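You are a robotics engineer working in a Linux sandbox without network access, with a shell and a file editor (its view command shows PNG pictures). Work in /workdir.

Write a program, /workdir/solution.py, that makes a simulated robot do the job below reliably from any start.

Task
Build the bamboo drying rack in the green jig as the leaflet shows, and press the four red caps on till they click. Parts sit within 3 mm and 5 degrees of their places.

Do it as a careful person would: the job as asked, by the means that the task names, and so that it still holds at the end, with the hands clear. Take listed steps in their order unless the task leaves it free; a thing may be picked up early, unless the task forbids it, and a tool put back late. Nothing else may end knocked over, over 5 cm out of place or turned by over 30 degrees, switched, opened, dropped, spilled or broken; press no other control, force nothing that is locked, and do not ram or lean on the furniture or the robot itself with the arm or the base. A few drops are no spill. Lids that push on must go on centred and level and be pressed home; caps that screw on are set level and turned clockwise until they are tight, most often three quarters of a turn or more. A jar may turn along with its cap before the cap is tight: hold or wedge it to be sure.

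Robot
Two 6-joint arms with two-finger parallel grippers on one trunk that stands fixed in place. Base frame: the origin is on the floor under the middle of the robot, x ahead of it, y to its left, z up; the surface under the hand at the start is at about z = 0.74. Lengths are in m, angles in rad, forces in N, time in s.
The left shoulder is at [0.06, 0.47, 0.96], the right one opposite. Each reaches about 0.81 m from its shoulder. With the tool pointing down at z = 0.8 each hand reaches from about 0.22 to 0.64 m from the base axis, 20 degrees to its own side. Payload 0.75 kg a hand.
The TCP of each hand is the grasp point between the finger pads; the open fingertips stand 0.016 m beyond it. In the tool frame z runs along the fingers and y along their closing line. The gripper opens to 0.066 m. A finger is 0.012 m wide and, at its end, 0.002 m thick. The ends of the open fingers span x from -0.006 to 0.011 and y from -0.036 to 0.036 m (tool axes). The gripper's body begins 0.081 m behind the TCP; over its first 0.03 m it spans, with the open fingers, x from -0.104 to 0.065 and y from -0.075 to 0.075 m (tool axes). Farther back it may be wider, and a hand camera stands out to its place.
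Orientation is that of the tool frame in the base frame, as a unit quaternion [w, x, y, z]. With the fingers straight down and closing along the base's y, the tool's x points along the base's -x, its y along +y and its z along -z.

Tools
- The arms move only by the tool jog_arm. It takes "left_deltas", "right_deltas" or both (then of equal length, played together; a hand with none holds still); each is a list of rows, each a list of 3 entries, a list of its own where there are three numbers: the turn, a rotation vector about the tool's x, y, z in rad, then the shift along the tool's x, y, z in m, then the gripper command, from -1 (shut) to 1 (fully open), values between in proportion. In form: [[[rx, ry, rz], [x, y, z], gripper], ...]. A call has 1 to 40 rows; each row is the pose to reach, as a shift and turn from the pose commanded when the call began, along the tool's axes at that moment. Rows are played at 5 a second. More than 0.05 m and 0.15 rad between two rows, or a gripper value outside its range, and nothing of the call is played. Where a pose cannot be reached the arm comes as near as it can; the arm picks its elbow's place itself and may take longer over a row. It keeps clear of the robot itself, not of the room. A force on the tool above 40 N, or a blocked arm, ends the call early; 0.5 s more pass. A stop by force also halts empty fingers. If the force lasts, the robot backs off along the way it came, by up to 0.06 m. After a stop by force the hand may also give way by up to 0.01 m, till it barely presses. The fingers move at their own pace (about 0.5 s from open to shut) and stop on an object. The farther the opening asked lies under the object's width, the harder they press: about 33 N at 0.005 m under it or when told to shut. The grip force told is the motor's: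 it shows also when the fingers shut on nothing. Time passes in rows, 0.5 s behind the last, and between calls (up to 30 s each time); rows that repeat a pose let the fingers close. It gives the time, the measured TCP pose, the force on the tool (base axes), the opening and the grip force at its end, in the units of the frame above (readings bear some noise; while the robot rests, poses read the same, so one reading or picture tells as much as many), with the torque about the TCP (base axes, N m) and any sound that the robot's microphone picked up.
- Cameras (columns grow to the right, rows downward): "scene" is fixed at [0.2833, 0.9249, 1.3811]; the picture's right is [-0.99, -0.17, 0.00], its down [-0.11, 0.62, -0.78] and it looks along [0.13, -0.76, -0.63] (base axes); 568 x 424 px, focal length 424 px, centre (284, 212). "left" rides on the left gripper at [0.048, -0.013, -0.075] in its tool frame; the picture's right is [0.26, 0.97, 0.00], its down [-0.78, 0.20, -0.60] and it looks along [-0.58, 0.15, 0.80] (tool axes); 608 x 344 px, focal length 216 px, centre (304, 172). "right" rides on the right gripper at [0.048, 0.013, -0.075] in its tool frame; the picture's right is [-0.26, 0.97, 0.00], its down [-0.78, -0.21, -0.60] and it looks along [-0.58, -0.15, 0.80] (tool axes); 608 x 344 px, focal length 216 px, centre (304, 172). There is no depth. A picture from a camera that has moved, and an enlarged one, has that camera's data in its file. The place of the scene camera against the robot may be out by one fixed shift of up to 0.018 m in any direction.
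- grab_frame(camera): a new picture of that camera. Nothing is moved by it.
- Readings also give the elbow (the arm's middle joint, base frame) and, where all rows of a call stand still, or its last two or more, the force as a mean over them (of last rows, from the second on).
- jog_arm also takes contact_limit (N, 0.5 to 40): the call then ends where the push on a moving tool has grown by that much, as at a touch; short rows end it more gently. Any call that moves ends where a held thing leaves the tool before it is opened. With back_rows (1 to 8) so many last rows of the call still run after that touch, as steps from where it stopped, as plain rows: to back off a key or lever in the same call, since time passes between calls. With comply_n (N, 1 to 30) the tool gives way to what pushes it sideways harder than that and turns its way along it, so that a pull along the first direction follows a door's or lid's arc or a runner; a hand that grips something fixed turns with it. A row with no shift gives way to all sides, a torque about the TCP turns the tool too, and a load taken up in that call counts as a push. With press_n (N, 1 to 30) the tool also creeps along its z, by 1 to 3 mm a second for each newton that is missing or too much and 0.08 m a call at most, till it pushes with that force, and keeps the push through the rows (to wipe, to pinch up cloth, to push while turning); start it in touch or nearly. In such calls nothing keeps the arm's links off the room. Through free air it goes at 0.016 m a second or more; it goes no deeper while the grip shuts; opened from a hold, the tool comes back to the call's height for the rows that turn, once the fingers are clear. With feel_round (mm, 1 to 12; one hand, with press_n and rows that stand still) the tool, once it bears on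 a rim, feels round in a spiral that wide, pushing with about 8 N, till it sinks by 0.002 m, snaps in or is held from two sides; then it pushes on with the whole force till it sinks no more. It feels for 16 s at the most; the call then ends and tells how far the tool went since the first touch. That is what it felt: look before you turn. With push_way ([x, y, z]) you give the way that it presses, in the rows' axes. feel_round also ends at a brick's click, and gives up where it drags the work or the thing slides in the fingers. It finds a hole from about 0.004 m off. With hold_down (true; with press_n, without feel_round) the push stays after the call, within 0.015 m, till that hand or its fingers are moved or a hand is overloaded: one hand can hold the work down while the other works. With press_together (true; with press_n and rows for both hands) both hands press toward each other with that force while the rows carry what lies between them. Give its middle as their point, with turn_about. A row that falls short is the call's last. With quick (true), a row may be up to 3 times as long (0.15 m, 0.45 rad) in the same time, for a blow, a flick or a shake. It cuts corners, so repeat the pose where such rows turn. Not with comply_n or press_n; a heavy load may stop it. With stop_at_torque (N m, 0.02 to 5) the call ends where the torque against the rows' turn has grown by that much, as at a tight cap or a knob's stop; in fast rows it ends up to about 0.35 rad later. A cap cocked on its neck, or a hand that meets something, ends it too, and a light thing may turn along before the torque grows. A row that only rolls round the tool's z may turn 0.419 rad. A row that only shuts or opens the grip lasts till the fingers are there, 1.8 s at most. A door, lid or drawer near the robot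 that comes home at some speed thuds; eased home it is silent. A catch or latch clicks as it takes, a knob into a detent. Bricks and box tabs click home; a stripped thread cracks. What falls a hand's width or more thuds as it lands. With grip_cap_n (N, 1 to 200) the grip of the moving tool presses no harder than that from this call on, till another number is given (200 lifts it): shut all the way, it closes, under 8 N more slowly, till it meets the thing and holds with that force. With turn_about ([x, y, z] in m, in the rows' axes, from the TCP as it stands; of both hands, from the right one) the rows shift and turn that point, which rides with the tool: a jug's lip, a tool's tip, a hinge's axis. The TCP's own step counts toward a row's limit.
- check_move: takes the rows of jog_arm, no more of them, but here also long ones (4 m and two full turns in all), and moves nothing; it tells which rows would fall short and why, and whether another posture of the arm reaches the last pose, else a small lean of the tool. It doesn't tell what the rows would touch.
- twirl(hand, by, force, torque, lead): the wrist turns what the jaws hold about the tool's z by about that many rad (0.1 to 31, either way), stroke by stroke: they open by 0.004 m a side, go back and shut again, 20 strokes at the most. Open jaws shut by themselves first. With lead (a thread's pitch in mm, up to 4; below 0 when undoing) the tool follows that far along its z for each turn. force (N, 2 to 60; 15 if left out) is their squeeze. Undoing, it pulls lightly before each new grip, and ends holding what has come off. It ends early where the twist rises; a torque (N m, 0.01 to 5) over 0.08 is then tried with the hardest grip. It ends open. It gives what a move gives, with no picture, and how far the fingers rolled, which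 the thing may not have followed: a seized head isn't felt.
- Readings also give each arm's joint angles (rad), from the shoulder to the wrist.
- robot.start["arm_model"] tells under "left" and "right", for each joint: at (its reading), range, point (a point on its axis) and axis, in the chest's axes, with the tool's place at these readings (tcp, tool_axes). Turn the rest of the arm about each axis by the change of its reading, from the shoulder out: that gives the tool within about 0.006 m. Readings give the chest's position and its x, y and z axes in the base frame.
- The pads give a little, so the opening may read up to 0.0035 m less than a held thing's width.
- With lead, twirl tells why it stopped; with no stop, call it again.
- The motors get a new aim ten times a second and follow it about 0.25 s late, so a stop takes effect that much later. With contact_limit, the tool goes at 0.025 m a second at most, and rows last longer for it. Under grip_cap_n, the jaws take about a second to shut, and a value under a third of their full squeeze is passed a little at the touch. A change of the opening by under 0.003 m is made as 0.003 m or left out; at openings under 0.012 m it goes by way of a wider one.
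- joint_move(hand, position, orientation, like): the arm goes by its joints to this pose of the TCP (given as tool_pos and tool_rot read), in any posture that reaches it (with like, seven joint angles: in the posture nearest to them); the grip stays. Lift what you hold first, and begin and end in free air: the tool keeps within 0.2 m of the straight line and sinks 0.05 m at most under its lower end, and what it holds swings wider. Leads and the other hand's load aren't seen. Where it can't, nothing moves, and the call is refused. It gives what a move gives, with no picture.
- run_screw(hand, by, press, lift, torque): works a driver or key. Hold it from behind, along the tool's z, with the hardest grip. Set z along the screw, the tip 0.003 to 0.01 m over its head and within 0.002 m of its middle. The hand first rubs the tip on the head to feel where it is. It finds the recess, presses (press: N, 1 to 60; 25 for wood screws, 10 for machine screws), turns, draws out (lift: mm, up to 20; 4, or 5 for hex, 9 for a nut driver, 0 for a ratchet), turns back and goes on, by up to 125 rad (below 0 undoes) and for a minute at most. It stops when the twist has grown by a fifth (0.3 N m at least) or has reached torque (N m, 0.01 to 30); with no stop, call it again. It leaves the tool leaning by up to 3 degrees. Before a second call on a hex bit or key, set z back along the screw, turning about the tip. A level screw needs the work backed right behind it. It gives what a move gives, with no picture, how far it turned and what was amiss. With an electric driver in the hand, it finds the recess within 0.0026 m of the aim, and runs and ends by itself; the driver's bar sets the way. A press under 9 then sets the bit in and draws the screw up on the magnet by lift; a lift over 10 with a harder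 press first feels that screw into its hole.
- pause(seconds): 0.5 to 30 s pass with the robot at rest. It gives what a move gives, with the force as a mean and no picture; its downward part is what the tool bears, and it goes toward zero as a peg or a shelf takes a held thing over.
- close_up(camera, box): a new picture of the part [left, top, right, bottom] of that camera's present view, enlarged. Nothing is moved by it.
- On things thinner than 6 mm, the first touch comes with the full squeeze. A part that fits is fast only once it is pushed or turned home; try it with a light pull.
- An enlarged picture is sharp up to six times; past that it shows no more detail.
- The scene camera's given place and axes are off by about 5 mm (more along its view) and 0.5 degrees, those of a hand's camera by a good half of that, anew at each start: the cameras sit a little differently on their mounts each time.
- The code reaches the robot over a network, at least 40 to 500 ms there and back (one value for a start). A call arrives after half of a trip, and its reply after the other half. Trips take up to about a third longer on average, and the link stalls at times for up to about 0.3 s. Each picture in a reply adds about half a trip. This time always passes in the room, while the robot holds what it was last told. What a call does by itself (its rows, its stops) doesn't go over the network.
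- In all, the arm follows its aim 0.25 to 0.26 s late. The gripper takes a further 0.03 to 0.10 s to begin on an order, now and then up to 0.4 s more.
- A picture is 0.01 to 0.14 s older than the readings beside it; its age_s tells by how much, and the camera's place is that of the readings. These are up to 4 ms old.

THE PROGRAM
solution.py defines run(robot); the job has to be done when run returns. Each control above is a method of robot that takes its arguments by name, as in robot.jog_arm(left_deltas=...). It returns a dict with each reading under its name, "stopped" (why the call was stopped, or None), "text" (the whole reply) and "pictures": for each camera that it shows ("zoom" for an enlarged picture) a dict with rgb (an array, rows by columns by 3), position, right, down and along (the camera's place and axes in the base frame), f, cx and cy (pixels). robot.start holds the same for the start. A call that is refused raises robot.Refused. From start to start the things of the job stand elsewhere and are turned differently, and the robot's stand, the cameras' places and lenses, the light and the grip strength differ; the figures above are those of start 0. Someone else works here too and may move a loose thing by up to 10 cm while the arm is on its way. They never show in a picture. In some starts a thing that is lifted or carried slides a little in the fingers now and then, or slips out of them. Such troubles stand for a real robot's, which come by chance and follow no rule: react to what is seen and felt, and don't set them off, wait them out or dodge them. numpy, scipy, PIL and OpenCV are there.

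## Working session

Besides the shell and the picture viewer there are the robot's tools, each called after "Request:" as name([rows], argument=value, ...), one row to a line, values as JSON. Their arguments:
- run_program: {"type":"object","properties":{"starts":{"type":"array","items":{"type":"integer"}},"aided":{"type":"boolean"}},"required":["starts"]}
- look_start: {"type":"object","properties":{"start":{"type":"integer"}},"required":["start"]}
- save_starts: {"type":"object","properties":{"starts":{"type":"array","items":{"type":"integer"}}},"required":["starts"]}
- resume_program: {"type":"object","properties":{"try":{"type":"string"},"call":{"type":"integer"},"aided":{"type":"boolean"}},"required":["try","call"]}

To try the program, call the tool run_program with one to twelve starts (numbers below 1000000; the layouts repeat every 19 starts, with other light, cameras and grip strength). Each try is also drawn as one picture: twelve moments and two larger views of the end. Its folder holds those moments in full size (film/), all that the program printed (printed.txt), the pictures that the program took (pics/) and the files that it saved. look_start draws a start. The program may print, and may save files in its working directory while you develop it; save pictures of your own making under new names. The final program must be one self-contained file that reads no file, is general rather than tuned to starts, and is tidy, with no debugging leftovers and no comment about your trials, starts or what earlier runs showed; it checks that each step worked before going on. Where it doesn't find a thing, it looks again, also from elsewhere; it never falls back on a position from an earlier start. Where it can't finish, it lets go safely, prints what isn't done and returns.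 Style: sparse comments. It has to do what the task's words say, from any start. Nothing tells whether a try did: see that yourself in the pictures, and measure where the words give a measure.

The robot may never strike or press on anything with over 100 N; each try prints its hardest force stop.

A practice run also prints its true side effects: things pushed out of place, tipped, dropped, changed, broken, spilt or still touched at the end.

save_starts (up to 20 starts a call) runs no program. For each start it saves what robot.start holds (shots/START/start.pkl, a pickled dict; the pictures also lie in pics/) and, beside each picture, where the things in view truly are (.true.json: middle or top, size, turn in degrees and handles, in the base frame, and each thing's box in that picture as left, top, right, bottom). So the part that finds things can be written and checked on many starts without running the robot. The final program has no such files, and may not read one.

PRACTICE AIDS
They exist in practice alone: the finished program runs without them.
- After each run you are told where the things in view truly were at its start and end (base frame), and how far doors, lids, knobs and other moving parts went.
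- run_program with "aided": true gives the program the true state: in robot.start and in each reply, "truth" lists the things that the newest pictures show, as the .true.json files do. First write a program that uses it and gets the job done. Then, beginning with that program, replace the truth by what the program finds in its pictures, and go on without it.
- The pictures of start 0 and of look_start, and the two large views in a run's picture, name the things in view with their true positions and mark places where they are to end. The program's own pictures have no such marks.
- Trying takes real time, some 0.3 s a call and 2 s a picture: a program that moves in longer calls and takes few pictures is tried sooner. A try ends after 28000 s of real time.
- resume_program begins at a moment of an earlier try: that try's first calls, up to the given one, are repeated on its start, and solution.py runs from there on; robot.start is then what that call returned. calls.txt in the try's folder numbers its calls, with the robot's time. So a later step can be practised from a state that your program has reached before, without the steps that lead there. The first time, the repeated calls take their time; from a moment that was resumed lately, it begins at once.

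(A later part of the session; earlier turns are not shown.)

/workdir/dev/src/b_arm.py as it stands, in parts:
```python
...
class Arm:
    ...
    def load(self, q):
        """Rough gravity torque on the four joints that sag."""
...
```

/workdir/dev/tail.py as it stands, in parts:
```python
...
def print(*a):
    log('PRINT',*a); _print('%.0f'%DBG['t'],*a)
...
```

```bash
cd /workdir; cat dev/src/c_shapes.py dev/src/e_world.py; cat dev/tail.py dev/t_plan.py
```

```text
# ---------------------------------------------------------------- shapes

TABLE, PLATE, WALL, FOOT, RAIL, PALE, COVER, CAP, FINGER, DOWEL, OTHER = range(11)
SHADED = 16
HALF_WIDTH = 0.012
DOWEL_X, HOLE_X, NOTCH_PITCH = 0.075, 0.122, 0.042
PLATE_HEIGHT = 0.012


def box(xs, ys, zs, material):
    lo, hi = np.sort(np.array([xs, ys, zs]) * MM, axis=1).T
    return lo, hi, material


def circle(x, radius, z, n=24):
    a = np.arange(n) * 2 * np.pi / n
    out = np.c_[np.cos(a), np.sin(a), 0 * a]
    return out * radius + [x, 0, z], np.cross([0, 0, 1], out)


class Shape:
    """Boxes and upright pins (x, radius, bottom, top, rounding of the top, material); the origin is under the middle."""

    def __init__(self, name, boxes=(), pins=(), holes=(), nodes=(), step=3 * MM):
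        self.name, self.pins = name, pins
        self.lo, self.hi, self.materials = (np.array([b[k] for b in boxes]) for k in range(3))
        if boxes:
            self.length, self.height = 2 * self.hi[:, 0].max(), self.hi[:, 2].max()
            self.material = boxes[0][2]
        else:
            self.length, self.height, self.material = 2 * pins[0][1], pins[0][3], pins[0][5]
        edges = [self.box_edge(lo, hi, axis, a, b, step)
                 for lo, hi, _ in boxes for axis in range(3) for a in (0, 1) for b in (0, 1)]
        edges += [circle(x, r, z0, 40) for x, r, z0, *_ in pins if not boxes]
        self.edges = [np.vstack(e) for e in zip(*edges)]
        ends = [(x + s * r, s * r, z) for x, r, z0, z1, _, _ in pins for s, z in ((-1, z0), (1, z1))]
        ends = np.array(ends + [corner for b in boxes for corner in b[:2]])
        self.bounds = np.array([ends.min(0), ends.max(0)])
        self.core = np.array([(x, y, min(self.height, 0.018) - 0.001) for y in (-0.004, 0.004)
                              for x in np.linspace(-0.5, 0.5, 20) * (self.length - 0.012)])
        self.pegs = np.array([(x, 0, z) for x, _, z0, z1, _, _ in pins if boxes
                              for z in np.linspace(z0 + 0.015, z1 - 0.004, 4)]).reshape(-1, 3)
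        across = np.linspace(-9 * MM, 9 * MM, 10)
        self.holes = [circle(x, 4.8 * MM, self.height) for x in holes]
        self.nodes = [(np.c_[x + 0 * across, across, self.height + 0 * across], np.tile([0.0, 1, 0], (10, 1)))
                      for x in nodes]

    @staticmethod
    def box_edge(lo, hi, axis, a, b, step):
        size = hi[axis] - lo[axis]
        n = max(2, int(size / (step if size > 0.03 else step / 1.5)))
        P = np.empty((n, 3))
        P[:, axis] = lo[axis] + size * (np.arange(n) + 0.5) / n
        P[:, (axis + 1) % 3] = (lo, hi)[a][(axis + 1) % 3]
        P[:, (axis + 2) % 3] = (lo, hi)[b][(axis + 2) % 3]
        return P, np.tile(np.eye(3)[axis], (n, 1))

    def outline(self, eye):
        """Edge points with their directions, as seen from the eye."""
        edges = [self.edges]
        for x, r, z0, z1, rounding, _ in self.pins:
            to_eye = eye - [x, 0, z1 - rounding]
            slant = np.arccos(min(1, r / norm(to_eye[:2])))
            turns = np.arctan2(to_eye[1], to_eye[0]) + np.linspace(slant, 2 * np.pi - slant, int(r / 0.00036))
            out = np.c_[np.cos(turns), np.sin(turns), 0 * turns]
            rise = np.linspace(z0 + MM, z1 - rounding, 12)[:, None] * [0, 0, 1] + [x, 0, 0]
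            edges += [(rise + r * side, np.tile([0.0, 0, 1], (len(rise), 1))) for side in out[[0, -1]]]
            away, above = out @ to_eye - (r - rounding), to_eye[2]
            up = np.arctan2(above, away) - np.arccos(np.minimum(rounding / np.hypot(away, above), 1))
            crest = out * (r - rounding + rounding * np.cos(up))[:, None] + [x, 0, z1 - rounding]
            crest[:, 2] += rounding * np.sin(up)
            edges.append((crest, unit(np.gradient(crest, axis=0))))
        return [np.vstack(e) for e in zip(*edges)]

    def may_hit(self, eye, rays):
        with np.errstate(divide="ignore", invalid="ignore"):
            a, b = (self.bounds[:, None] - eye) / rays
        return np.maximum(a, b).min(1) >= np.minimum(a, b).max(1)

    def cast(self, eye, rays, up):
        """Depth and material of the first hit of each ray, and whether that is a steep face, which lies in shade."""
        depths, shaded, materials = [], [], list(self.materials)
        with np.errstate(divide="ignore", invalid="ignore"):
            if materials:
                a, b = (self.lo - eye) / rays[:, None], (self.hi - eye) / rays[:, None]
                entry = np.minimum(a, b)
                near, far = entry.max(2), np.maximum(a, b).min(2)
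                depths = list(np.where((far >= near) & (near > 0), near, np.inf).T)
                shaded = list(np.take_along_axis(-np.sign(rays) * up < 0.55, entry.argmax(2), 1).T)
            for x, r, z0, z1, rounding, material in self.pins:
                depths.append(pin_depth(eye - [x, 0, z0], rays, r, z1 - z0, rounding))
                shaded.append(np.zeros(len(rays), bool))
                materials.append(material)
        first, each = np.argmin(depths, axis=0), np.arange(len(rays))
        return np.array(depths)[first, each], np.array(materials)[first], np.array(shaded)[first, each]

    def distance(self, P):
        """Signed distance of each point to the shape."""
        gaps = []
        if len(self.materials):
            d = np.maximum(self.lo - P[:, None], P[:, None] - self.hi)
            gaps = list((norm(np.maximum(d, 0), axis=2) + np.minimum(d.max(2), 0)).T)
        for x, r, z0, z1, _, _ in self.pins:
            d = np.c_[np.hypot(P[:, 0] - x, P[:, 1]) - r, np.maximum(z0 - P[:, 2], P[:, 2] - z1)]
            gaps.append(norm(np.maximum(d, 0), axis=1) + np.minimum(d.max(1), 0))
        return np.min(gaps, axis=0)


def pin_depth(eye, rays, radius, height, rounding):
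    a, b = (rays[:, :2] ** 2).sum(1), rays[:, :2] @ eye[:2]
    root = np.sqrt(b * b - a * (eye[:2] @ eye[:2] - radius ** 2))
    c, d = -eye[2] / rays[:, 2], (height - eye[2]) / rays[:, 2]
    near, far = np.maximum((-b - root) / a, np.minimum(c, d)), np.minimum((-b + root) / a, np.maximum(c, d))
    depth = np.where((far >= near) & (near > 0), near, np.inf)
    open_rays = np.flatnonzero(np.isfinite(depth))
    for _ in range(8):
        P = eye + rays[open_rays] * depth[open_rays, None]
        beyond = np.maximum(1 - (radius - rounding) / norm(P[:, :2], axis=1, keepdims=True), 0)
        out = np.c_[P[:, :2] * beyond, np.maximum(P[:, 2] - height + rounding, 0)]
        gap, closing = norm(out, axis=1) - rounding, -(unit(out) * rays[open_rays]).sum(1)
        depth[open_rays] += np.where(gap < 1e-6, 0, np.where(closing > 0, gap / closing, np.inf))
        open_rays = open_rays[(gap >= 1e-6) & (closing > 0)]
    return depth


def jig_shape():
    boxes = [box((-114.7, 114.7), (-154.7, 154.7), (-12, 0), PLATE)]
    for s in (-1, 1):
        for y in (-122, 122):
            boxes.append(box((s * 100.8, s * 106.8), (y - 18.8, y + 18.8), (0, 6), WALL))
            boxes += [box((s * 45, s * 100.8), (y + t * 12.8, y + t * 18.8), (0, 6), WALL) for t in (-1, 1)]
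    return Shape("jig", boxes, step=4 * MM)


def rail_shape():
    edges = [-140] + [42 * k + s * 12.8 for k in range(-2, 3) for s in (-1, 1)] + [140]
    teeth = [box(edges[i:i + 2], (-12, 12), (8, 16), RAIL) for i in range(0, 12, 2)]
    return Shape("rail", [box((-140, 140), (-12, 12), (0, 8), RAIL)] + teeth, holes=(-HOLE_X, HOLE_X))


JIG = jig_shape()
SHAPES = {
    "foot": Shape("foot", [box((-100, 100), (-12, 12), (0, 18), FOOT)],
                  [(x, 0.004, 0.018, 0.054, 0.003, DOWEL) for x in (-DOWEL_X, DOWEL_X)]),
    "rail": rail_shape(),
    "slat": Shape("slat", [box((-100, 100), (-12, 12), (0, 8), PALE)], nodes=(-0.035, 0.035)),
    "cover": Shape("cover", [box((-140, 140), (-12, 12), (0, 8), COVER)], holes=(-HOLE_X, HOLE_X), nodes=(-0.06, 0.06)),
    "cap": Shape("cap", pins=[(0, 0.0095, 0, 0.018, 0.002, CAP)]),
}
COUNTS = {"foot": 2, "rail": 2, "slat": 5, "cover": 2, "cap": 4}
THIN = ("slat", "cover")

# Hulls of a finger's blade and knuckle in the tool frame, y counted from its pad.
FINGER_HULLS = [np.array(hull) * MM for hull in (
    [(s * x, y, z) for s in (-1, 1) for x, y, z in ((6, 0, 16), (6, 2.5, 16), (15, 24, -24), (18, 1.5, -50))],
    [(x, y, z) for y in (2, 34) for x, z in ((-19, -48), (-22, -62), (14, -24), (21, -30), (26, -42), (24, -62))])]



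# ---------------------------------------------------------------- parts

class Part:
    def __init__(self, kind, T):
        self.kind, self.shape, self.T = kind, SHAPES[kind], T
        self.seat = None

    @property
    def placed(self):
        return self.seat is not None

    @property
    def middle(self):
        return apply(self.T, [0, 0, self.shape.height / 2])


def resemblance(views, points, material, thing, others):
    """How many of a thing's points the views show, and how well their colour fits the material."""
    P = apply(thing[1], points)
    shown, total = np.zeros(len(P)), 0.0
    for view in views:
        uv = view.project(P)
        depth, face = view.cast(uv, [thing])
        seen = view.shows(P) & (face == material) & (depth <= view.cast(uv, others)[0])
        like = view.likeness(view.colours(uv[None])[0])[seen]
        total += like[:, material].sum() + 0.6 * (material == RAIL) * like[:, PALE].sum()
        shown += seen
    return (shown > 0).mean(), total / max(shown.sum(), 1)


def best_views(views, shape, T, count):
    """Views that show the shape large, from above and from different sides."""
    P = apply(T, shape.core)
    sights = unit(np.array([view.T[:3, 3] - T[:3, 3] for view in views]))
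    worth = np.array([view.shows(P) * np.sqrt(view.f) / norm(view.T[:3, 3] - T[:3, 3]) for view in views])
    worth *= sights[:, 2:] ** 4
    chosen, covered = [], np.zeros(len(P))
    while len(chosen) < count and worth.any():
        i = int((np.sqrt(covered + worth) - np.sqrt(covered)).sum(1).argmax())
        chosen.append(views[i])
        covered += worth[i]
        worth *= np.minimum(norm(sights - sights[i], axis=1, keepdims=True) / 0.3 + 0.02, 1) ** 2
        worth[i] = 0
    return chosen


def nearby(things, T, radius=0.3):
    return [(shape, S) for shape, S in things if norm(S[:2, 3] - T[:2, 3]) < radius]


def loose_spread(kind, height):
    if kind == "cap":
        return np.array([0.01, 0.01, height, 1e-3, 1e-3, 1e-3])
    return np.array([0.015, 0.01, height, 0.3 if kind in THIN else 0.1 if kind == "foot" else 5 * height, 8 * height, 0.06])


def stands_out(views, shape, T, others):
    """False where it is as bright beside the part as on it, as on a sheet of paper."""
    view = best_views(views, shape, T, 1)[0]
    body = np.median(view.colours(view.project(apply(T, shape.core))[None])[0, :, 1])
    for side in (-1, 1):
        uv = view.project(apply(T, shape.core * [1, 0, 1] + [0, side * 0.019, 0]))
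        uv = uv[view.clear(uv) & (view.cast(uv, others + [(shape, T)])[1] % SHADED != shape.material)]
        if len(uv) > 10 and np.median(view.colours(uv[None])[0, :, 1]) > 0.85 * body:
            return False
    return True


def confirm(kind, guess, views, others, slack, height):
    """Fits a part near the guess, whose height is as doubtful as given; gives its pose if the views bear it out."""
    shape, others = SHAPES[kind], nearby(others, guess)
    guess = rolled(guess, shape, -roll_of(guess))
    views = best_views(views, shape, guess, 3)
    if not views:
        return None
    spread, reaches = loose_spread(kind, height), (9, 5, 2.5, 1.5)
    best = Fit(shape, guess, views, np.minimum(spread, [1, 1, 1, 0.01, 0.003, 1]), others, reaches, slack=slack)
    for roll in {"cap": (), "rail": (0,), "foot": (0, -0.3, 0.3)}.get(kind, (0, -0.7, 0.7)):
        if best.share > 0.93 and roll:
            break
        fit = Fit(shape, guess, views, spread, others, reaches, rolled(guess, shape, roll), slack)
        if fit.share > best.share + 0.03 and fit.support > 0.8 * best.support:
            best = fit
    shown, colour = resemblance(views, shape.core, shape.material, (shape, best.T), others)
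    trace("confirm", kind, best, shown, colour)
    good = shown > 0.5 and colour > 0.35 and best.share > 0.4 and colour + best.share > 1.15
    if kind == "foot":
        pegs = resemblance(views, shape.pegs, DOWEL, (shape, best.T), others)[1]
        good = shown > 0.5 and pegs > 0.3 and best.share + pegs + min(colour, 0.4) > 1.4
    return best.T if good else None


def candidates(chart, kind, table):
    shape = SHAPES[kind]
    evidence = chart.evidence(shape.material)
    if kind == "cap":
        score, turned = chart.rectangles(evidence, 0.017, 0.017, 0.022, [0])
    else:
        score, turned = chart.rectangles(evidence, shape.length, 0.02, 0.014, np.arange(-90, 90, 3) * DEG)
    for _ in range(COUNTS[kind] + 4):
        at = np.unravel_index(score.argmax(), score.shape)
        if score[at] < (0.76 if kind == "cap" else 0.3):
            break
        T = pose(rz(turned[at]), np.r_[chart.points[at][:2], table + 0.009 * (kind in THIN)])
        trace("candidate", kind, T, score[at])
        local = np.abs(apply(inv(T), chart.points))
        score[(local[..., 0] < max(0.7 * shape.length, 0.018)) & (local[..., 1] < 0.018)] = -1
        yield T


def settled(shape, T, things):
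    """The pose in which the shape comes to rest if it is let down on the things, no lower than T."""
    flat, x = pose(rz(heading(T)), T[:3, 3]), np.linspace(-0.5, 0.5, 41) * shape.length
    z = np.arange(0.001, 0.08, 0.002)
    P = apply(flat, np.stack(np.meshgrid(x, [-0.008, 0, 0.008], z, indexing="ij"), -1).reshape(-1, 3))
    solid = np.any([other.distance(apply(inv(S), P)) < 0 for other, S in things], axis=0)
    ground = (solid.reshape(len(x), 3, -1) * (z + 0.001)).max((1, 2))
    slopes = np.linspace(-0.4, 0.4, 81) * (shape.length > 0.1)
    heights = (ground - slopes[:, None] * x).max(1)
    i = (heights + 0.005 * np.abs(slopes)).argmin()
    return flat @ pose(ry(-np.arctan(slopes[i])), (0, 0, heights[i]))


def overlap(A, B, kind):
    x, y, _ = np.abs(apply(inv(A), B[:3, 3]))
    return x < SHAPES[kind].length / 2 + 0.005 and y < 0.014


def roll_of(T):
    return np.arctan2(T[2, 1], T[2, 2])


def rolled(T, shape, angle):
    """The pose turned about the shape's own long axis."""
    return T @ shift(z=shape.height / 2) @ pose(rx(angle)) @ shift(z=-shape.height / 2)


import pickle, time, traceback
np.set_printoptions(precision=1,suppress=True,linewidth=200)
DBG=dict(t=0,n=0,views=[],fits=[],stop=None)
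def log(*a):
    DBG.setdefault('f',open('log.txt','a')).write('%6.1f #%d '%(DBG['t'],DBG['n'])+' '.join(str(x) for x in a)+'\n'); DBG['f'].flush()
def six(T):
    v=untwist(T); return '%s mm %s deg'%(v[:3]*1e3,v[3:]/DEG)
def where(T): return '%s yaw %.1f roll %.1f pitch %.1f'%(T[:3,3]*1e3,heading(T)/DEG,roll_of(T)/DEG,np.arcsin(T[2,0])/DEG)
KIND={'dowelled foot':'foot','notched rail':'rail','green cover strip':'cover','bamboo slat':'slat','dowel cap':'cap'}
def compare(what,part,T):
    if not DBG.get('truth'): return
    c=apply(T,[0,0,{'foot':.027}.get(part.kind,part.shape.height/2)])
    DBG.setdefault('cmp',[]).append((DBG['n'],what,part.kind,c,heading(T),[(t['centre'],t['yaw']) for t in DBG['truth'] if KIND.get(t['name'])==part.kind]))
def trace(kind,*a):
    if kind=='view':
        a[0].n=DBG['n']; DBG['views'].append(a[0])
    elif kind=='fit':
        f=a[0]; f.id=len(DBG['fits'])
        DBG['fits'].append(dict(T=f.T,share=f.share,pieces=[(s.name,o) for s,o in a[1]],views=[(v.n,v.T,v.f,v.centre) for v in a[2]],matches=[m[1].astype(np.float32) for m in a[3]],errors=a[4]))
    elif kind=='jog':
        r=a[1]; DBG['t']=r['t']
        extra=[l for l in r['text'].splitlines() if not l.startswith(('left_','right_','chest','t:'))]
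        if r['stopped'] or any('sound' in l or 'click' in l or 'thud' in l or 'hear' in l for l in extra): log('TEXT',r['stopped'],extra)
    elif kind in('played','short'):
        arm,r,path=a; d=untwist(inv(arm.command)@arm.fk(arm.q))
        if kind=='short' or (norm(d[:3])>0.03 and len(path)>3) or norm(d[3:])>0.08:
            log('OFF',arm.hand,six(inv(arm.command)@arm.fk(arm.q)),'q',arm.q.round(2).tolist(),'rows',len(path),[l for l in r['text'].splitlines() if not l.startswith(('left_','right_','chest','t:'))])
            DBG.setdefault('paths',{})[DBG['n']]=path
    elif kind=='adjust':
        e,r=a
        if len(e.sightings)>19: log('adjust',len(e.sightings),'cost %.0f'%r.cost,where(e.jig))
    elif kind=='confirm': log('confirm',a[0],'fit',a[1].id,where(a[1].T),'share %.2f shown %.2f colour %.2f'%(a[1].share,a[2],a[3]))
    elif kind=='survey': log('SURVEY',{k:len(a[0].loose(k)) for k in SHAPES})
    elif kind=='lower': log('  lower',a[1]*1e3,(a[2]/DEG).round(2).tolist(),'lag %.1f free %.1f'%(a[0].lag*1e3,a[3]),'F',a[0].force)
    elif kind=='wiggle': log('  wiggle',a[2]*1e3,six(inv(a[1])@a[0].tool),'lag %.1f'%(a[0].lag*1e3))
    elif kind=='slide': log('  slide',(a[0].tool[:3,3]-a[1][:3,3])*1e3,rotvec(a[0].tool[:3,:3]@a[1][:3,:3].T)/DEG,'lag %.1f'%(a[0].lag*1e3),'F',a[0].force)
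    elif kind=='seated': log('seated',a[1].kind,where(inv(a[2])@a[1].T),'lag %.1f'%(a[0].lag*1e3))
    elif kind=='peck': log('PECK',a[0],a[1],'left %.1f'%(a[2]*1e3))
    elif kind=='press': log('  press',(a[0].tool[:3,3]-a[1][:3,3])*1e3,'lag %.1f'%(a[0].lag*1e3),'F',a[0].force,'gap %.1f'%(a[0].gap*1e3),a[0].heard)
    elif kind=='pregrasp': log('pregrasp fit',a[1].id,six(inv(a[0].T)@a[1].T),'share %.2f shown %.2f colour %.2f'%(a[1].share,a[2],a[3]))
    elif kind=='picked': log('picked',a[1].kind,'gap %.1f'%(a[0].gap*1e3))
    elif kind=='in_hand': log(a[0],'fit',a[1].id,six(inv(a[2])@a[1].T),'share %.2f n %d'%(a[1].share,a[1].support))
    elif kind=='anchor':
        log('anchor',six(inv(a[1])@a[0]@a[1])); compare('sight',a[2],inv(a[0]@a[1])@a[3])
    elif kind=='verify':
        log('VERIFY',a[1].kind,a[1].placed,where(inv(a[0].jig@a[2])@a[1].T)); compare('verify',a[1],inv(a[0].jig)@a[1].T)
    elif kind=='way':
        w=a[1]
        if w: log('WAY',a[2],a[0].kind,where(a[0].T),w.arm.hand,'cost %.1f'%w.cost,'lean %.0f'%(np.arccos(-w.grip[2,2])/DEG),'at',w.grip[:3,3]*1e3,'open',w.opening,'->',where(w.end))
_print=print
def print(*a):
    log('PRINT',*a); _print('%.0f'%DBG['t'],*a)
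class Counting:
    def __init__(s,r): s.r=r; s.start=r.start; s.Refused=r.Refused
    def __getattr__(s,k):
        def f(**kw):
            DBG['n']+=1
            if DBG['n']>LIMIT: raise SystemExit
            r=getattr(s.r,k)(**kw)
            if r.get('truth'):
                DBG['truth']=r['truth']; DBG.setdefault('truths',{})[DBG['n']]=[(t['name'],t['centre'],t.get('yaw'),t.get('tilt')) for t in r['truth']]
            return r
        return f
LIMIT=2500
_run=run
def run(robot):
    t0=time.process_time()
    try: _run(Counting(robot))
    except SystemExit: _print('call limit')
    except Exception: _print(traceback.format_exc()[-900:])
    _print('cpu %.0f'%(time.process_time()-t0))
    pickle.dump(dict(cmp=DBG.get('cmp'),truths=DBG.get('truths'),paths=DBG.get('paths'),fits=DBG['fits'],views={v.n:dict(f=v.f,centre=v.centre,T=v.T,gap=getattr(v,'gap',0),hand=v.arm.hand if v.arm else None,tint=v.arm.tint if v.arm else None,lens=v.arm.lens() if v.arm else None) for v in DBG['views']}),open('dbg.pkl','wb'))
exec(open('/workdir/dev/fake.py').read())
import json,time
def layout(n):
    th={}
    for f in glob.glob('/workdir/shots/%d/pics/*.true.json'%n):
        for t in json.load(open(f))['things']: th[(t['name'],tuple(t['centre']))]=t
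    cr=[k[1] for k in th if k[0].startswith('red cracker')]
    c=np.array(cr[0][:2] if cr else (.36,-.425))
    return pose(None,np.r_[c+[.05,.54],.752]),[truth_pose(t) for t in th.values() if t['name'] in KIND],c
def run_layout(n,rng=None):
    jig,parts,cr=layout(n); b=fake(n,jig,0)
    b.parts=[Part(k,T) for k,T in parts]
    b.bearers=[p.T for p in b.loose('slat') if p.T[2,3]>b.table+.008]
    clutter=[p.T for p in b.parts if p.kind in THIN and p.T[2,3]>b.table+.004]
    class C:
        def __init__(s,corner,size,z,cell): s.c=RealChart(corner,size,z,cell); s.corner,s.cell=s.c.corner,cell
        def add(s,v): pass
        def evidence(s,*m):
            P=s.c.points; e=np.ones(P.shape[:2],np.float32)
            for T in clutter:
                L=np.abs(apply(inv(T),P)); e[(np.abs(L[...,0]-.065)<.012)&(L[...,1]<.022)]=-1
            e[(np.abs(P[...,0]-cr[0])<.1)&(P[...,1]<cr[1]+.04)]=-1
            return e
    globals()['Chart']=C; b.look_down=lambda *a,**k:None
    out=[]
    for kind,seat in SEATS:
        if not b.loose(kind): continue
        target=b.target(kind,seat); s=kind[:2]+':'
        for hop in range(4):
            way,part=b.choose(kind,target)
            if rng is not None and hop==0:
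                for _ in range(20):
                    a=rng.uniform(0,6.3); T=shift(*rng.uniform(.03,.1)*np.array([np.cos(a),np.sin(a)]))@part.T; T[2,3]=b.table
                    if b.vacant(part,T,.01) and min(norm(T[:2,3]-r.shoulder[:2]) for r in b.arms.values())<.72: part.T=T; break
                way=b.direct(part,target)
            direct=way is not None
            way=way or b.detour(part,target,0.0)
            if way is None: s+='FAIL(%.2f,%.2f,%.0f)'%(*part.T[:2,3],heading(part.T)/DEG); part.T=target; break
            lean=np.arccos(-way.grip[2,2])/DEG
            s+=way.arm.hand[0]+('%.0f'%lean if lean>22 else '')+('d' if kind=='foot' and abs(way.grip[0,3])>.06 else '')+('!%.0f'%way.cost if way.cost>8 else '')
            part.T=way.end
            if direct: break
        else: s+='LOOP'; part.T=target
        part.seat=seat
        if len(s)>4 and (kind!='slat' or s not in('sl:rl',)) and s!='ca:rl': out.append(s)
    return ' '.join(out)
RealChart=Chart
rng=np.random.default_rng(int(sys.argv[1])) if int(sys.argv[1]) else None
for n in map(int,sys.argv[2:]):
    t=time.time(); print(n,run_layout(n,rng),'[%.0fs]'%(time.time()-t),flush=True)
```

```bash
cd /workdir; cat dev/src/f_calib.py; cat dev/fake.py; python - <<'E'
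import pickle,numpy as np
s=pickle.load(open('shots/0/start.pkl','rb'))
print(s['arm_model']['left'])
E
```

```text
# ---------------------------------------------------------------- looking

FREE_SPREAD = np.r_[[0.03] * 3, [0.1] * 3]


def tool_turn(yaw, lean=0.0, roll=0.0):
    """Fingers down, leaning toward the heading yaw; the hand's camera looks that way too."""
    return rz(yaw) @ rx(roll) @ ry(-lean) @ DOWN


class Eyes:
    """Finds the jig, calibrates both arms on it and chooses where to look from."""

    def __init__(self, robot):
        self.robot = robot
        self.arms = {hand: Arm(robot, hand) for hand in HANDS}
        self.table = 0.74
        self.jig = None
        self.sightings = []
        self.tints = {hand: [] for hand in HANDS}

    def other(self, arm):
        return self.arms["right" if arm.hand == "left" else "left"]

    def park(self, arm):
        spot = arm.shoulder + [0.24, arm.side * 0.02, 0.1]
        if norm(arm.tool[:3, 3] - spot) > 0.04:
            self.travel(arm, pose(DOWN, spot), self.table + 0.16)

    def travel(self, arm, goal, height, pace=0.035):
        """Moves to the goal, no lower than the height on the way."""
        here, goals = arm.tool, []
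        if norm(goal[:2, 3] - here[:2, 3]) > 0.03 or norm(rotvec(goal[:3, :3] @ here[:3, :3].T)) > 0.3:
            for T in (here, goal):
                above = shift(z=height - T[2, 3]) @ T
                if T[2, 3] < height - 0.005 and arm.posture(above) is not None:
                    goals.append(above)
        arm.move(*goals, goal, pace=pace)

    def viewpoint(self, arm, target, yaw, lean, distance, sight=(-0.33, 0, 0.94)):
        """The tool pose from which the camera sees the target in that direction, or None."""
        R = tool_turn(yaw, lean)
        T = pose(R, target - R @ (unit(np.array(sight)) * distance + arm.mount[:3, 3]))
        behind = self.jig is not None and T[0, 3] > self.jig[0, 3] + 0.16
        if T[2, 3] < self.table + 0.11 or T[0, 3] < 0.2 or behind or arm.side * T[1, 3] < -0.12:
            return None
        return T if arm.posture(T) is not None and arm.stretch(T) < arm.span - 0.02 else None

    def frame(self, arm, points, margin=14):
        """A picture enlarged on the points."""
        first = self.robot.start["pictures"][arm.hand]
        size = np.array(first["rgb"].shape[1::-1])
        X = apply(inv(arm.tool @ arm.lens()), points)
        X = X[X[:, 2] > 0.02]
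        if not len(X):
            return arm.picture()
        uv = first["f"] * X[:, :2] / X[:, 2:] + [first["cx"], first["cy"]]
        lo, hi = np.clip(uv.min(0) - margin, 0, size), np.clip(uv.max(0) + margin, 0, size)
        share = max(((hi - lo) / size).max(), 0.2)
        if share > 0.9:
            return arm.picture()
        lo = np.clip((lo + hi - share * size) / 2, 0, size * (1 - share))
        return arm.picture(np.r_[lo, lo + share * size])

    def spot_jig(self, views):
        chart = Chart((0.0, -0.9), (1.0, 1.8), self.table + PLATE_HEIGHT, 0.005)
        for view in views:
            chart.add(view)
        score, turned = chart.rectangles(chart.evidence(PLATE), 0.23, 0.31, 0.03, np.arange(-90, 90, 3) * DEG)
        at = np.unravel_index(score.argmax(), score.shape)
        return pose(rz(turned[at]), chart.points[at]) if score[at] > 0.25 else None

    def find_jig(self):
        for arm in self.arms.values():
            self.park(arm)
        scene = View(next(iter(self.robot.grab_frame(camera="scene")["pictures"].values())))
        self.jig = self.spot_jig([scene])
        for arm in self.arms.values():
            for y in (0.1, 0.35):
                if self.jig is None:
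                    self.travel(arm, pose(DOWN, (0.3, arm.side * y, self.table + 0.33)), self.table + 0.2)
                    self.jig = self.spot_jig([arm.picture()])
            self.park(arm)
        if self.jig is None:
            raise Trouble("the green jig was not found")

    def sight_jig(self, view, guess, reaches):
        fit = Fit(JIG, guess, [view], FREE_SPREAD, reaches=reaches)
        if fit.share < 0.6 or fit.support < 100:
            return None
        floor = np.diag(np.r_[[0.15 * MM] * 3, [0.03 * DEG] * 3] ** 2)
        uv = view.project(apply(fit.T, [(x, y, 0) for x in np.linspace(-0.1, 0.1, 15) for y in np.linspace(-0.09, 0.09, 15)]))
        colour = view.colours(uv[None])[0, view.clear(uv)]
        if len(colour) > 30:
            tints = self.tints[view.arm.hand]
            tints.append(PLATE_COLOUR / np.median(colour / colour[:, 1:2].clip(1), axis=0))
            view.arm.tint = np.median(tints, axis=0)
        return view, inv(view.T) @ fit.T, np.linalg.cholesky(np.linalg.inv(fit.covariance + floor)).T

    def adjust(self):
        """Solves for the jig's pose and both arms' errors from all sightings."""
        arms = list(self.arms.values())

        def unpack(v):
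            cals = {arm.hand: CAL_MEAN + CAL_SPREAD * v[4 + 16 * i:20 + 16 * i] for i, arm in enumerate(arms)}
            return pose(rz(v[3] / 100), v[:3] / 100), cals

        def misses(v):
            jig, cals = unpack(v)
            out = [v[4:]]
            for view, seen, weight in self.sightings:
                cal = cals[view.arm.hand]
                e = weight @ untwist(inv(jig) @ view.tool(cal) @ view.arm.lens(cal) @ seen)
                out.append(e * (1 + e @ e / 25) ** -0.25)
            return np.concatenate(out)

        v = np.concatenate([100 * self.jig[:3, 3], [100 * heading(self.jig)]]
                           + [(arm.cal - CAL_MEAN) / CAL_SPREAD for arm in arms])
        result = least_squares(misses, v, max_nfev=8, ftol=1e-3)
        self.jig, cals = unpack(result.x)
        for arm in arms:
            arm.cal = cals[arm.hand]
        self.table = self.jig[2, 3] - PLATE_HEIGHT
        trace("adjust", self, result)

    def calibration_poses(self, arm, count):
        random = np.random.default_rng(0)
        options = []
        for _ in range(1500):
            yaw, lean = -arm.side * random.uniform(-0.6, 2.0), random.uniform(-0.45, 0.6)
            target = apply(self.jig, np.r_[random.uniform(-0.04, 0.04, 2), 0])
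            T = self.viewpoint(arm, target, yaw, lean, random.uniform(0.22, 0.55), (-0.42, random.uniform(-0.1, 0.1), 0.9))
            if T is not None:
                options.append((T, arm.posture(T) * [2, 1.5, 1.5, 1.5, 1, 0.7], norm(T[:3, 3] - target)))
            if len(options) == 120:
                break
        if not options:
            raise Trouble("the jig is out of sight")
        chosen = [min(options, key=lambda o: abs(o[2] - 0.3) + norm(rotvec(o[0][:3, :3] @ DOWN)) / 5)]
        while len(chosen) < count:
            chosen.append(max(options, key=lambda o: min(norm(o[1] - c[1]) for c in chosen) / (0.15 + o[2])))
        tour = [chosen.pop(0)]
        while chosen:
            tour.append(chosen.pop(int(np.argmin([norm(c[1] - tour[-1][1]) for c in chosen]))))
        return [T for T, _, _ in tour]

    def calibrate(self):
        corners = np.array([(x, y, 0) for x in (-0.115, 0.115) for y in (-0.155, 0.155)])
        views = []
        for arm in sorted(self.arms.values(), key=lambda a: norm(a.shoulder - self.jig[:3, 3])):
            seen = 0
            for T in self.calibration_poses(arm, 12):
                self.travel(arm, T, self.table + 0.12)
                view = self.frame(arm, apply(self.jig, corners), 14 if seen > 1 else 45)
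                views.append(view)
                sighting = self.sight_jig(view, self.jig, (12, 6, 3, 1.5)) if seen else None
                if sighting is None:
                    guess = self.spot_jig([view])
                    sighting = None if guess is None else self.sight_jig(view, guess, (25, 15, 8, 4, 2, 1.5))
                if sighting:
                    self.sightings.append(sighting)
                    seen += 1
                    if seen in (1, 2, 4, 7):
                        self.adjust()
            if seen < 4:
                raise Trouble(f"the {arm.hand} camera could not make out the jig")
            self.park(arm)
        self.adjust()
        for view in views:
            view.update()
        self.sightings = [s for s in (self.sight_jig(view, self.jig, (3, 1.5)) for view in views) if s]
        self.adjust()
        for view in views:
            view.update()
        return views

exec(open('/workdir/dev/show.py').read().split("if __name__")[0])
np.set_printoptions(precision=1,suppress=True,linewidth=200)
class FakeRobot:
    def __init__(s,n): s.start=pickle.load(open('/workdir/shots/%d/start.pkl'%(n%19),'rb'))
def fake(n,jig,nplaced):
    b=Builder(FakeRobot(n)); b.jig=jig; b.table=jig[2,3]-.012
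    for k,s in SEATS[:nplaced]:
        p=Part(k,jig@s); p.seat=s; b.parts.append(p)
    return b
def where(T): return '%s yaw %.1f roll %.1f pitch %.1f'%(T[:3,3]*1e3,heading(T)/DEG,roll_of(T)/DEG,np.arcsin(T[2,0])/DEG)
{'at': [0.89099, 0.20909, 0.0, 1.33588, 0.00017, 1.61356, 0.88802], 'range': [[-3.05433, 3.05433], [-1.81514, 1.22173], [0.0, 0.0], [0.03491, 3.10669], [-3.05433, 3.05433], [-1.8326, 2.19911], [-3.05433, 3.05433]], 'point': [[0.06, 0.47, -0.048], [0.06, 0.47, 0.0], [0.06, 0.47, 0.0], [0.1358, 0.3763, 0.2811], [0.2614, 0.2208, 0.2863], [0.3243, 0.143, 0.2889], [0.3231, 0.1444, 0.1841]], 'axis': [[0.0, 0.0, -1.0], [0.7777, 0.6286, 0.0], [0.0, 0.0, 0.0], [0.7777, 0.6286, 0.0], [-0.6284, 0.7775, -0.0259], [0.7778, 0.6286, -0.0003], [0.0108, -0.013, 0.9999]], 'slides': [False, False, False, False, False, False, False], 'tcp': [0.3222, 0.1456, 0.0892], 'tool_axes': [[-0.9999, 0.0023, 0.01], [0.0024, 0.9999, 0.0129], [-0.01, 0.013, -0.9999]]}
```

```bash
cd /workdir; cat dev/src/d_colour.py dev/src/e_vision.py
```

```text
# ---------------------------------------------------------------- colours

PLATE_COLOUR = np.array([0.75, 1, 0.77])
# Material; mean and spread of log red/green, log blue/green and log green; how the two ratios go together.
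COLOURS = [
    (TABLE, (0.23, -0.29, 4.4), (0.02, 0.026, 0.4), -0.2),
    (TABLE, (0.26, -0.33, 4.2), (0.024, 0.03, 0.6), -0.4),
    (PLATE, (-0.27, -0.24, 4.7), (0.045, 0.025, 0.5), 0.5),
    (WALL, (0.19, -0.22, 4.1), (0.035, 0.035, 0.45), -0.4),
    (FOOT, (0.335, -0.42, 4.3), (0.034, 0.06, 0.45), -0.7),
    (RAIL, (0.26, -0.62, 4.7), (0.03, 0.09, 0.4), -0.6),
    (PALE, (0.19, -0.45, 4.9), (0.028, 0.045, 0.35), -0.6),
    (PALE, (0.1, -0.35, 5.42), (0.06, 0.07, 0.09), -0.8),
    (PALE, (0.02, -0.2, 5.55), (0.05, 0.1, 0.04), 0),
    (COVER, (-0.02, -0.63, 4.85), (0.028, 0.11, 0.4), 0.3),
    (CAP, (0.96, -0.21, 4.1), (0.16, 0.07, 0.5), 0),
    (FINGER, (0.03, -0.07, 3.7), (0.04, 0.05, 0.55), -0.4),
]


def likeness(rgb, tint):
    """How likely each colour is to be each material; without a tint the colour cast is taken as unknown."""
    c = (rgb * (1 if tint is None else tint) + 8).astype(np.float32)
    light = np.log(c[..., 1])
    red, blue = np.log(c[..., 0]) - light, np.log(c[..., 2]) - light
    grain = (1.5 / c[..., 1]) ** 2 + (0.06 ** 2 if tint is None else 0)
    like = np.zeros(light.shape + (OTHER + 1,), np.float32)
    like[..., OTHER] = 4
    for material, mean, spread, link in COLOURS:
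        a, b = red - mean[0], blue - mean[1]
        aa, bb, ab = spread[0] ** 2 + grain, spread[1] ** 2 + grain, link * spread[0] * spread[1]
        det = aa * bb - ab * ab
        far = (a * a * bb + b * b * aa - 2 * a * b * ab) / det + ((light - mean[2]) / spread[2]) ** 2
        like[..., material] += (1 + far / 7) ** -5 / np.sqrt(det) / spread[2]
    like /= like.sum(-1, keepdims=True)
    like[..., DOWEL] = like[..., PALE] + like[..., RAIL]
    return like

# ---------------------------------------------------------------- pictures

PLAIN = 0.04


def camera_pose(picture):
    return pose(square(np.array([picture["right"], picture["down"], picture["along"]]).T), picture["position"])


def unhidden(lens, gap, f, centre, size):
    """The pixels that the fingers leave free."""
    free = np.ones(size[::-1], np.uint8)
    for side in (-1, 1):
        for hull in FINGER_HULLS:
            X = apply(inv(lens), (hull + [0, gap / 2, 0]) * [1, side, 1])
            outline = cv2.convexHull((f * X[:, :2] / np.maximum(X[:, 2:], 1e-3) + centre).astype(np.int32))
            cv2.fillConvexPoly(free, outline, 0)
            cv2.polylines(free, [outline], True, 0, int(2 + f / 70))
    return free


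class View:
    """A picture with its camera's true pose and the pixels that the fingers leave free."""

    def __init__(self, picture, arm=None):
        self.rgb, self.arm = np.asarray(picture["rgb"]), arm
        self.f, self.centre = picture["f"], np.array([picture["cx"], picture["cy"]]) - 0.5
        self.size = np.array(self.rgb.shape[1::-1])
        self.T = camera_pose(picture)
        self.free = np.ones(self.rgb.shape[:2], np.uint8)
        if arm:
            self.q = arm.solve(self.T @ inv(arm.mount), arm.q)[0]
            self.load, self.gap = arm.load(self.q), arm.gap
            self.update()
        trace("view", self)

    def tool(self, cal=None):
        return self.arm.fk(self.q + self.arm.bend(self.load, self.arm.cal if cal is None else cal))

    def update(self):
        self.T = self.tool() @ self.arm.lens()
        self.free = unhidden(self.arm.lens(), self.gap, self.f, self.centre, self.size)

    def likeness(self, rgb):
        return likeness(rgb, self.arm.tint if self.arm else None)

    def pixels(self, X):
        return self.f * X[..., :2] / np.maximum(X[..., 2:], 1e-3) + self.centre

    def project(self, P):
        return self.pixels(apply(inv(self.T), P))

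    def rays(self, uv):
        return np.c_[(uv - self.centre) / self.f, np.ones(len(uv))] @ self.T[:3, :3].T

    def clear(self, uv):
        inside = ((uv >= 1) & (uv < self.size - 2)).all(-1)
        ij = np.where(inside[..., None], uv + 0.5, 0).astype(int)
        return inside & (self.free[ij[..., 1], ij[..., 0]] > 0)

    def shows(self, P):
        X = apply(inv(self.T), P)
        return self.clear(self.pixels(X)) & (X[..., 2] > 0.02)

    def colours(self, uv):
        return cv2.remap(self.rgb, uv.astype(np.float32), None, cv2.INTER_LINEAR,
                         borderMode=cv2.BORDER_REPLICATE).astype(np.float32)

    def cast(self, uv, things):
        """What each pixel should show: its depth, and its material plus SHADED on a steep face."""
        rays = self.rays(uv)
        depth, face = np.full(len(uv), np.inf), np.full(len(uv), TABLE)
        for shape, T in things:
            eye, local = apply(inv(T), self.T[:3, 3]), rays @ T[:3, :3]
            near = np.flatnonzero(shape.may_hit(eye, local))
            if len(near):
                d, material, shaded = shape.cast(eye, local[near], T[2, :3])
                face[near] = np.where(d < depth[near], material + SHADED * shaded, face[near])
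                depth[near] = np.minimum(d, depth[near])
        return depth, face


def visible(view, P, D, T, things):
    """Those edge points that show in the view, with their pixels and the normals there."""
    X = apply(inv(view.T) @ T, P)
    uv = view.pixels(X)
    keep = np.flatnonzero((X[:, 2] > 0.02) & view.clear(uv))
    keep = keep[view.cast(uv[keep], things)[0] > X[keep, 2] - 0.6 * MM]
    along = unit(view.project(apply(T, P[keep] + 1e-4 * D[keep])) - uv[keep])
    return P[keep], uv[keep], along[:, ::-1] * [-1, 1], view.f / X[keep, 2]


def profiles(view, uv, normal, reach):
    s = np.arange(-reach - 3, reach + 3.01, 0.5)
    grid = uv[:, None] + normal[:, None] * s[:, None]
    along = normal[:, None, ::-1] * [-1, 1]
    return s[6:-6], sum(view.colours(grid + k * along) for k in (-1, 0, 1)) / 3, view.clear(grid)


def peaks(s, score, strength, least):
    """Where each row of the score is highest, refined on the strength."""
    rows = np.arange(len(score))
    crest = np.zeros(score.shape, bool)
    crest[:, 1:-1] = (strength[:, 1:-1] >= strength[:, :-2]) & (strength[:, 1:-1] >= strength[:, 2:])
    score = score * crest
    j = np.clip((score * np.exp(-0.5 * (s / s[-1]) ** 2)).argmax(1), 1, len(s) - 2)
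    a, b, c = (strength[rows, j + k] for k in (-1, 0, 1))
    return s[j] + 0.25 * np.clip((a - c) / (a - 2 * b + c - 1e-6), -2, 2), score[rows, j] > least


def match_outline(view, shape, T, things, reach):
    P, uv, normal, scale = visible(view, *shape.outline(apply(inv(T), view.T[:3, 3])), T, things)
    if not len(P):
        return P, uv, normal, np.zeros(0, bool)
    pixels = int(np.clip(reach * np.median(scale), 3, 45))
    offsets = np.array([-pixels - 2.5, -2.5, -0.25, 0.25, 2.5, pixels + 2.5])
    probes = (uv + normal * offsets[:, None, None]).reshape(-1, 2)
    depth, face = (a.reshape(6, -1) for a in view.cast(probes, things))
    own = np.abs(depth - view.f / scale) < 0.7 * MM + 3 / scale
    alone = view.cast(probes[2 * len(P):4 * len(P)], [(shape, T)])[0].reshape(2, -1)
    own[2:4] |= np.isfinite(alone) & (alone <= depth[2:4]) & np.isinf(alone[::-1])
    rank = own * (1 + (face < SHADED) + 2 * np.isin(face, (PLATE, PALE, DOWEL)))
    rank[(face == PLATE) & (shape is JIG)] = 5
    flip = rank[3] > rank[2]
    level = apply(inv(T), view.T[:3, 3] + view.rays(probes) * np.minimum(depth, 9).reshape(-1, 1))[:, 2].reshape(6, -1)
    face, level = np.where(flip, face[::-1], face), np.where(flip, level[::-1], level)
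    normal = np.where(flip[:, None], -normal, normal)
    inner, outer = face[2], face[3]
    crease = outer == inner + SHADED
    keep = (inner != outer) & (face[1] == inner) & (rank[2:4].max(0) > 0) & (inner != TABLE)
    keep &= (inner < SHADED) | (face[0] == inner) & (outer != inner - SHADED)
    keep &= np.where(crease, level[3] < P[:, 2], face[4] % SHADED == outer % SHADED)
    keep &= view.clear(uv + 3 * normal) & view.clear(uv - 3 * normal)
    P, uv, normal, inner, crease = P[keep], uv[keep], normal[keep], inner[keep], crease[keep]
    if not len(P):
        return P, uv, normal, np.zeros(0, bool)
    s, colour, clear = profiles(view, uv, normal, pixels)
    like = view.likeness(colour)
    mine = np.take_along_axis(like, inner[:, None, None] % SHADED, 2)[..., 0]
    light = np.log(colour[..., 1] + 10)
    slope = norm(colour[:, 8:-4] - colour[:, 4:-8], axis=2) / (norm(colour[:, 6:-6], axis=2) + 30)
    darker = np.clip((light[:, 1:-11] - light[:, 11:-1]) / 0.4, 0, 1) * crease[:, None]
    differs = np.maximum(1 - mine[:, 11:-1], darker) - like[:, 11:-1, FINGER]
    brown = like[:, 1:-11, [TABLE, FOOT, DOWEL]].sum(2) * np.isin(inner, (FOOT, DOWEL))[:, None]
    plain = 0.4 * np.minimum(brown, 1) * np.clip(slope / PLAIN - 1, 0, 1)
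    fits = np.maximum(mine[:, 1:-11] * differs, plain) * clear[:, 1:-11] * clear[:, 11:-1]
    at, good = peaks(s, np.sqrt(slope) * fits * (fits > 0.15), slope, 0.04)
    use = good | (inner < SHADED)
    return P[use], (uv + normal * at[:, None])[use], normal[use], good[use]


def match_mark(view, mark, is_hole, T, things, reach):
    """Matches the rim of a hole or the dark line of a bamboo node."""
    P, uv, normal, scale = visible(view, *mark, T, things)
    if len(P) < 5 or scale.min() < 1200:
        return P[:0], uv[:0], normal[:0], np.zeros(0, bool)
    if is_hole:
        middle = view.project(apply(T, mark[0].mean(0)))
        normal = normal * np.sign(((uv - middle) * normal).sum(1))[:, None]
    s, colour, clear = profiles(view, uv, normal, int(np.clip(reach * np.median(scale), 3, 20)))
    light = np.log(colour[..., 1] + 10)
    if is_hole:
        strength = light[:, 8:-4] - light[:, 4:-8]
        strength = strength * colour[:, 6:-6, 1] / colour[..., 1].max(1, keepdims=True).clip(1)
    else:
        light = cv2.GaussianBlur(light, (0, 0), max(0.8, np.median(scale) * 0.8 * MM), sigmaY=0.01)
        strength = np.minimum(light[:, :-12], light[:, 12:]) - light[:, 6:-6]
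    at, good = peaks(s, strength * clear[:, 6:-6], strength, 0.08 if is_hole else 0.025)
    use = good | clear[:, len(s) // 2:len(s) // 2 + 13].all(1) & (not is_hole)
    return P[use], (uv + normal * at[:, None])[use], normal[use], good[use]


class Fit:
    """The pose of a shape that best explains some views, given a guess and its spread along the shape's axes.

    Each camera may be off by the slack, and its edges may bleed a little. Riders move with the shape, others
    only hide it.
    """

    def __init__(self, shape, guess, views, spread, others=(), reaches=(6, 3, 1.5, 1), start=None,
                 slack=0.01 * MM, riders=()):
        pieces = [(shape, np.eye(4))] + [(rider, inv(guess) @ T) for rider, T in riders]
        prior = np.diag(np.r_[spread, [slack, slack, slack, 0.4] * len(views)] ** -2)
        self.T = guess if start is None else start
        errors = np.zeros((len(views), 4))
        for reach in np.array(reaches) * MM:
            matches = [self.match(view, pieces, shift(*error[:3]) @ self.T, list(others), reach)
                       for view, error in zip(views, errors)]
            for step in range(5):
                H, g = prior.copy(), -prior @ np.r_[untwist(inv(guess) @ self.T), errors.ravel()]
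                self.support = 0
                for i, (view, (P, uv, normal, bleed, _)) in enumerate(zip(views, matches)):
                    M = inv(view.T) @ shift(*errors[i, :3]) @ self.T
                    X = apply(M, P)
                    miss = ((uv - view.pixels(X)) * normal).sum(1) - bleed * errors[i, 3]
                    scale = view.f / X[:, 2]
                    push = np.c_[normal, -(normal * X[:, :2]).sum(1) / X[:, 2]] * scale[:, None] @ M[:3, :3]
                    J = np.zeros((len(P), len(prior)))
                    J[:, :6] = np.c_[push, np.cross(P, push)]
                    J[:, 6 + 4 * i:10 + 4 * i] = np.c_[push @ self.T[:3, :3].T, bleed]
                    noise = np.hypot(0.4, 0.15 * MM * scale)
                    width = np.maximum(1.5 * noise, reach * scale * 0.55 ** (step + 1))
                    w = 1 / (1 + (miss / width) ** 2) ** 2 / noise ** 2 / (1 + len(P) / 40)
                    H += J.T @ (J * w[:, None])
                    g += J.T @ (w * miss)
                    self.support += (np.abs(miss) < 2.5 * noise).sum()
                change = np.linalg.solve(H, g)
                self.T = self.T @ twist(change[:6])
                errors += change[6:].reshape(-1, 4)
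        self.share = self.support / max(sum(m[4] for m in matches), 1)
        self.covariance = np.linalg.inv(H)[:6, :6]
        trace("fit", self, pieces, views, matches, errors)

    @staticmethod
    def match(view, pieces, T, others, reach):
        things, found = [(shape, T @ offset) for shape, offset in pieces], []
        for i, (shape, offset) in enumerate(pieces):
            everything = things + others
            kinds = [(match_outline(view, *things[i], everything, reach), 1)]
            if reach < 6 * MM:
                kinds += [(match_mark(view, mark, True, things[i][1], everything, reach), -1) for mark in shape.holes]
                kinds += [(match_mark(view, mark, False, things[i][1], everything, reach), 0) for mark in shape.nodes]
            found += [(apply(offset, P), uv, normal, np.full(len(P), bleed), good) for (P, uv, normal, good), bleed in kinds]
        *columns, good = (np.concatenate(column) for column in zip(*found))
        return *(column[good] for column in columns), len(good)


class Chart:
    """What the views show on a level plane: the likeness to each material, cell by cell."""

    def __init__(self, corner, size, z, cell):
        self.corner, self.cell = np.array(corner), cell
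        i, j = np.mgrid[:int(size[0] / cell), :int(size[1] / cell)]
        self.points = np.dstack([corner[0] + i * cell, corner[1] + j * cell, z + 0 * i])
        self.sum = np.zeros(i.shape + (OTHER + 1,), np.float32)
        self.weight = np.zeros(i.shape, np.float32)

    def add(self, view):
        X = apply(inv(view.T), self.points)
        uv = view.pixels(X)
        seen = view.clear(uv) & (X[..., 2] > 0.02)
        sight = view.T[:3, 3] - self.points[seen]
        steep = np.clip(sight[:, 2] / norm(sight, axis=1), 0, 1)
        like = view.likeness(view.colours(uv)[seen])
        weight = (np.minimum(view.f / X[seen, 2] / 500, 2) * steep ** 2) ** 2 * (1 - 0.9 * like[:, FINGER])
        self.sum[seen] += like * weight[:, None]
        self.weight[seen] += weight

    def evidence(self, *materials):
        return (2 * self.sum[..., list(materials)].sum(2) - self.weight) / (self.weight + 0.01)

    def rectangles(self, evidence, length, width, rim, turns):
        """For each cell, the best match with a rectangle that has a rim of something else, and its heading."""
        n = int((np.hypot(length, width) / 2 + rim) / self.cell) + 2
        x, y = np.mgrid[-n:n + 1, -n:n + 1] * self.cell
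        best, turned = np.full(evidence.shape, -9.0), np.zeros(evidence.shape)
        for a in turns:
            out = np.maximum(np.abs(x * np.cos(a) + y * np.sin(a)) - length / 2,
                             np.abs(y * np.cos(a) - x * np.sin(a)) - width / 2)
            inside, around = out < 0, (out > rim / 4) & (out < rim)
            kernel = (inside / inside.sum() - around / around.sum()).astype(np.float32) / 2
            score = cv2.filter2D(evidence, -1, kernel, borderType=cv2.BORDER_CONSTANT)
            turned[score > best] = a
            best = np.maximum(best, score)
        return best, turned
```

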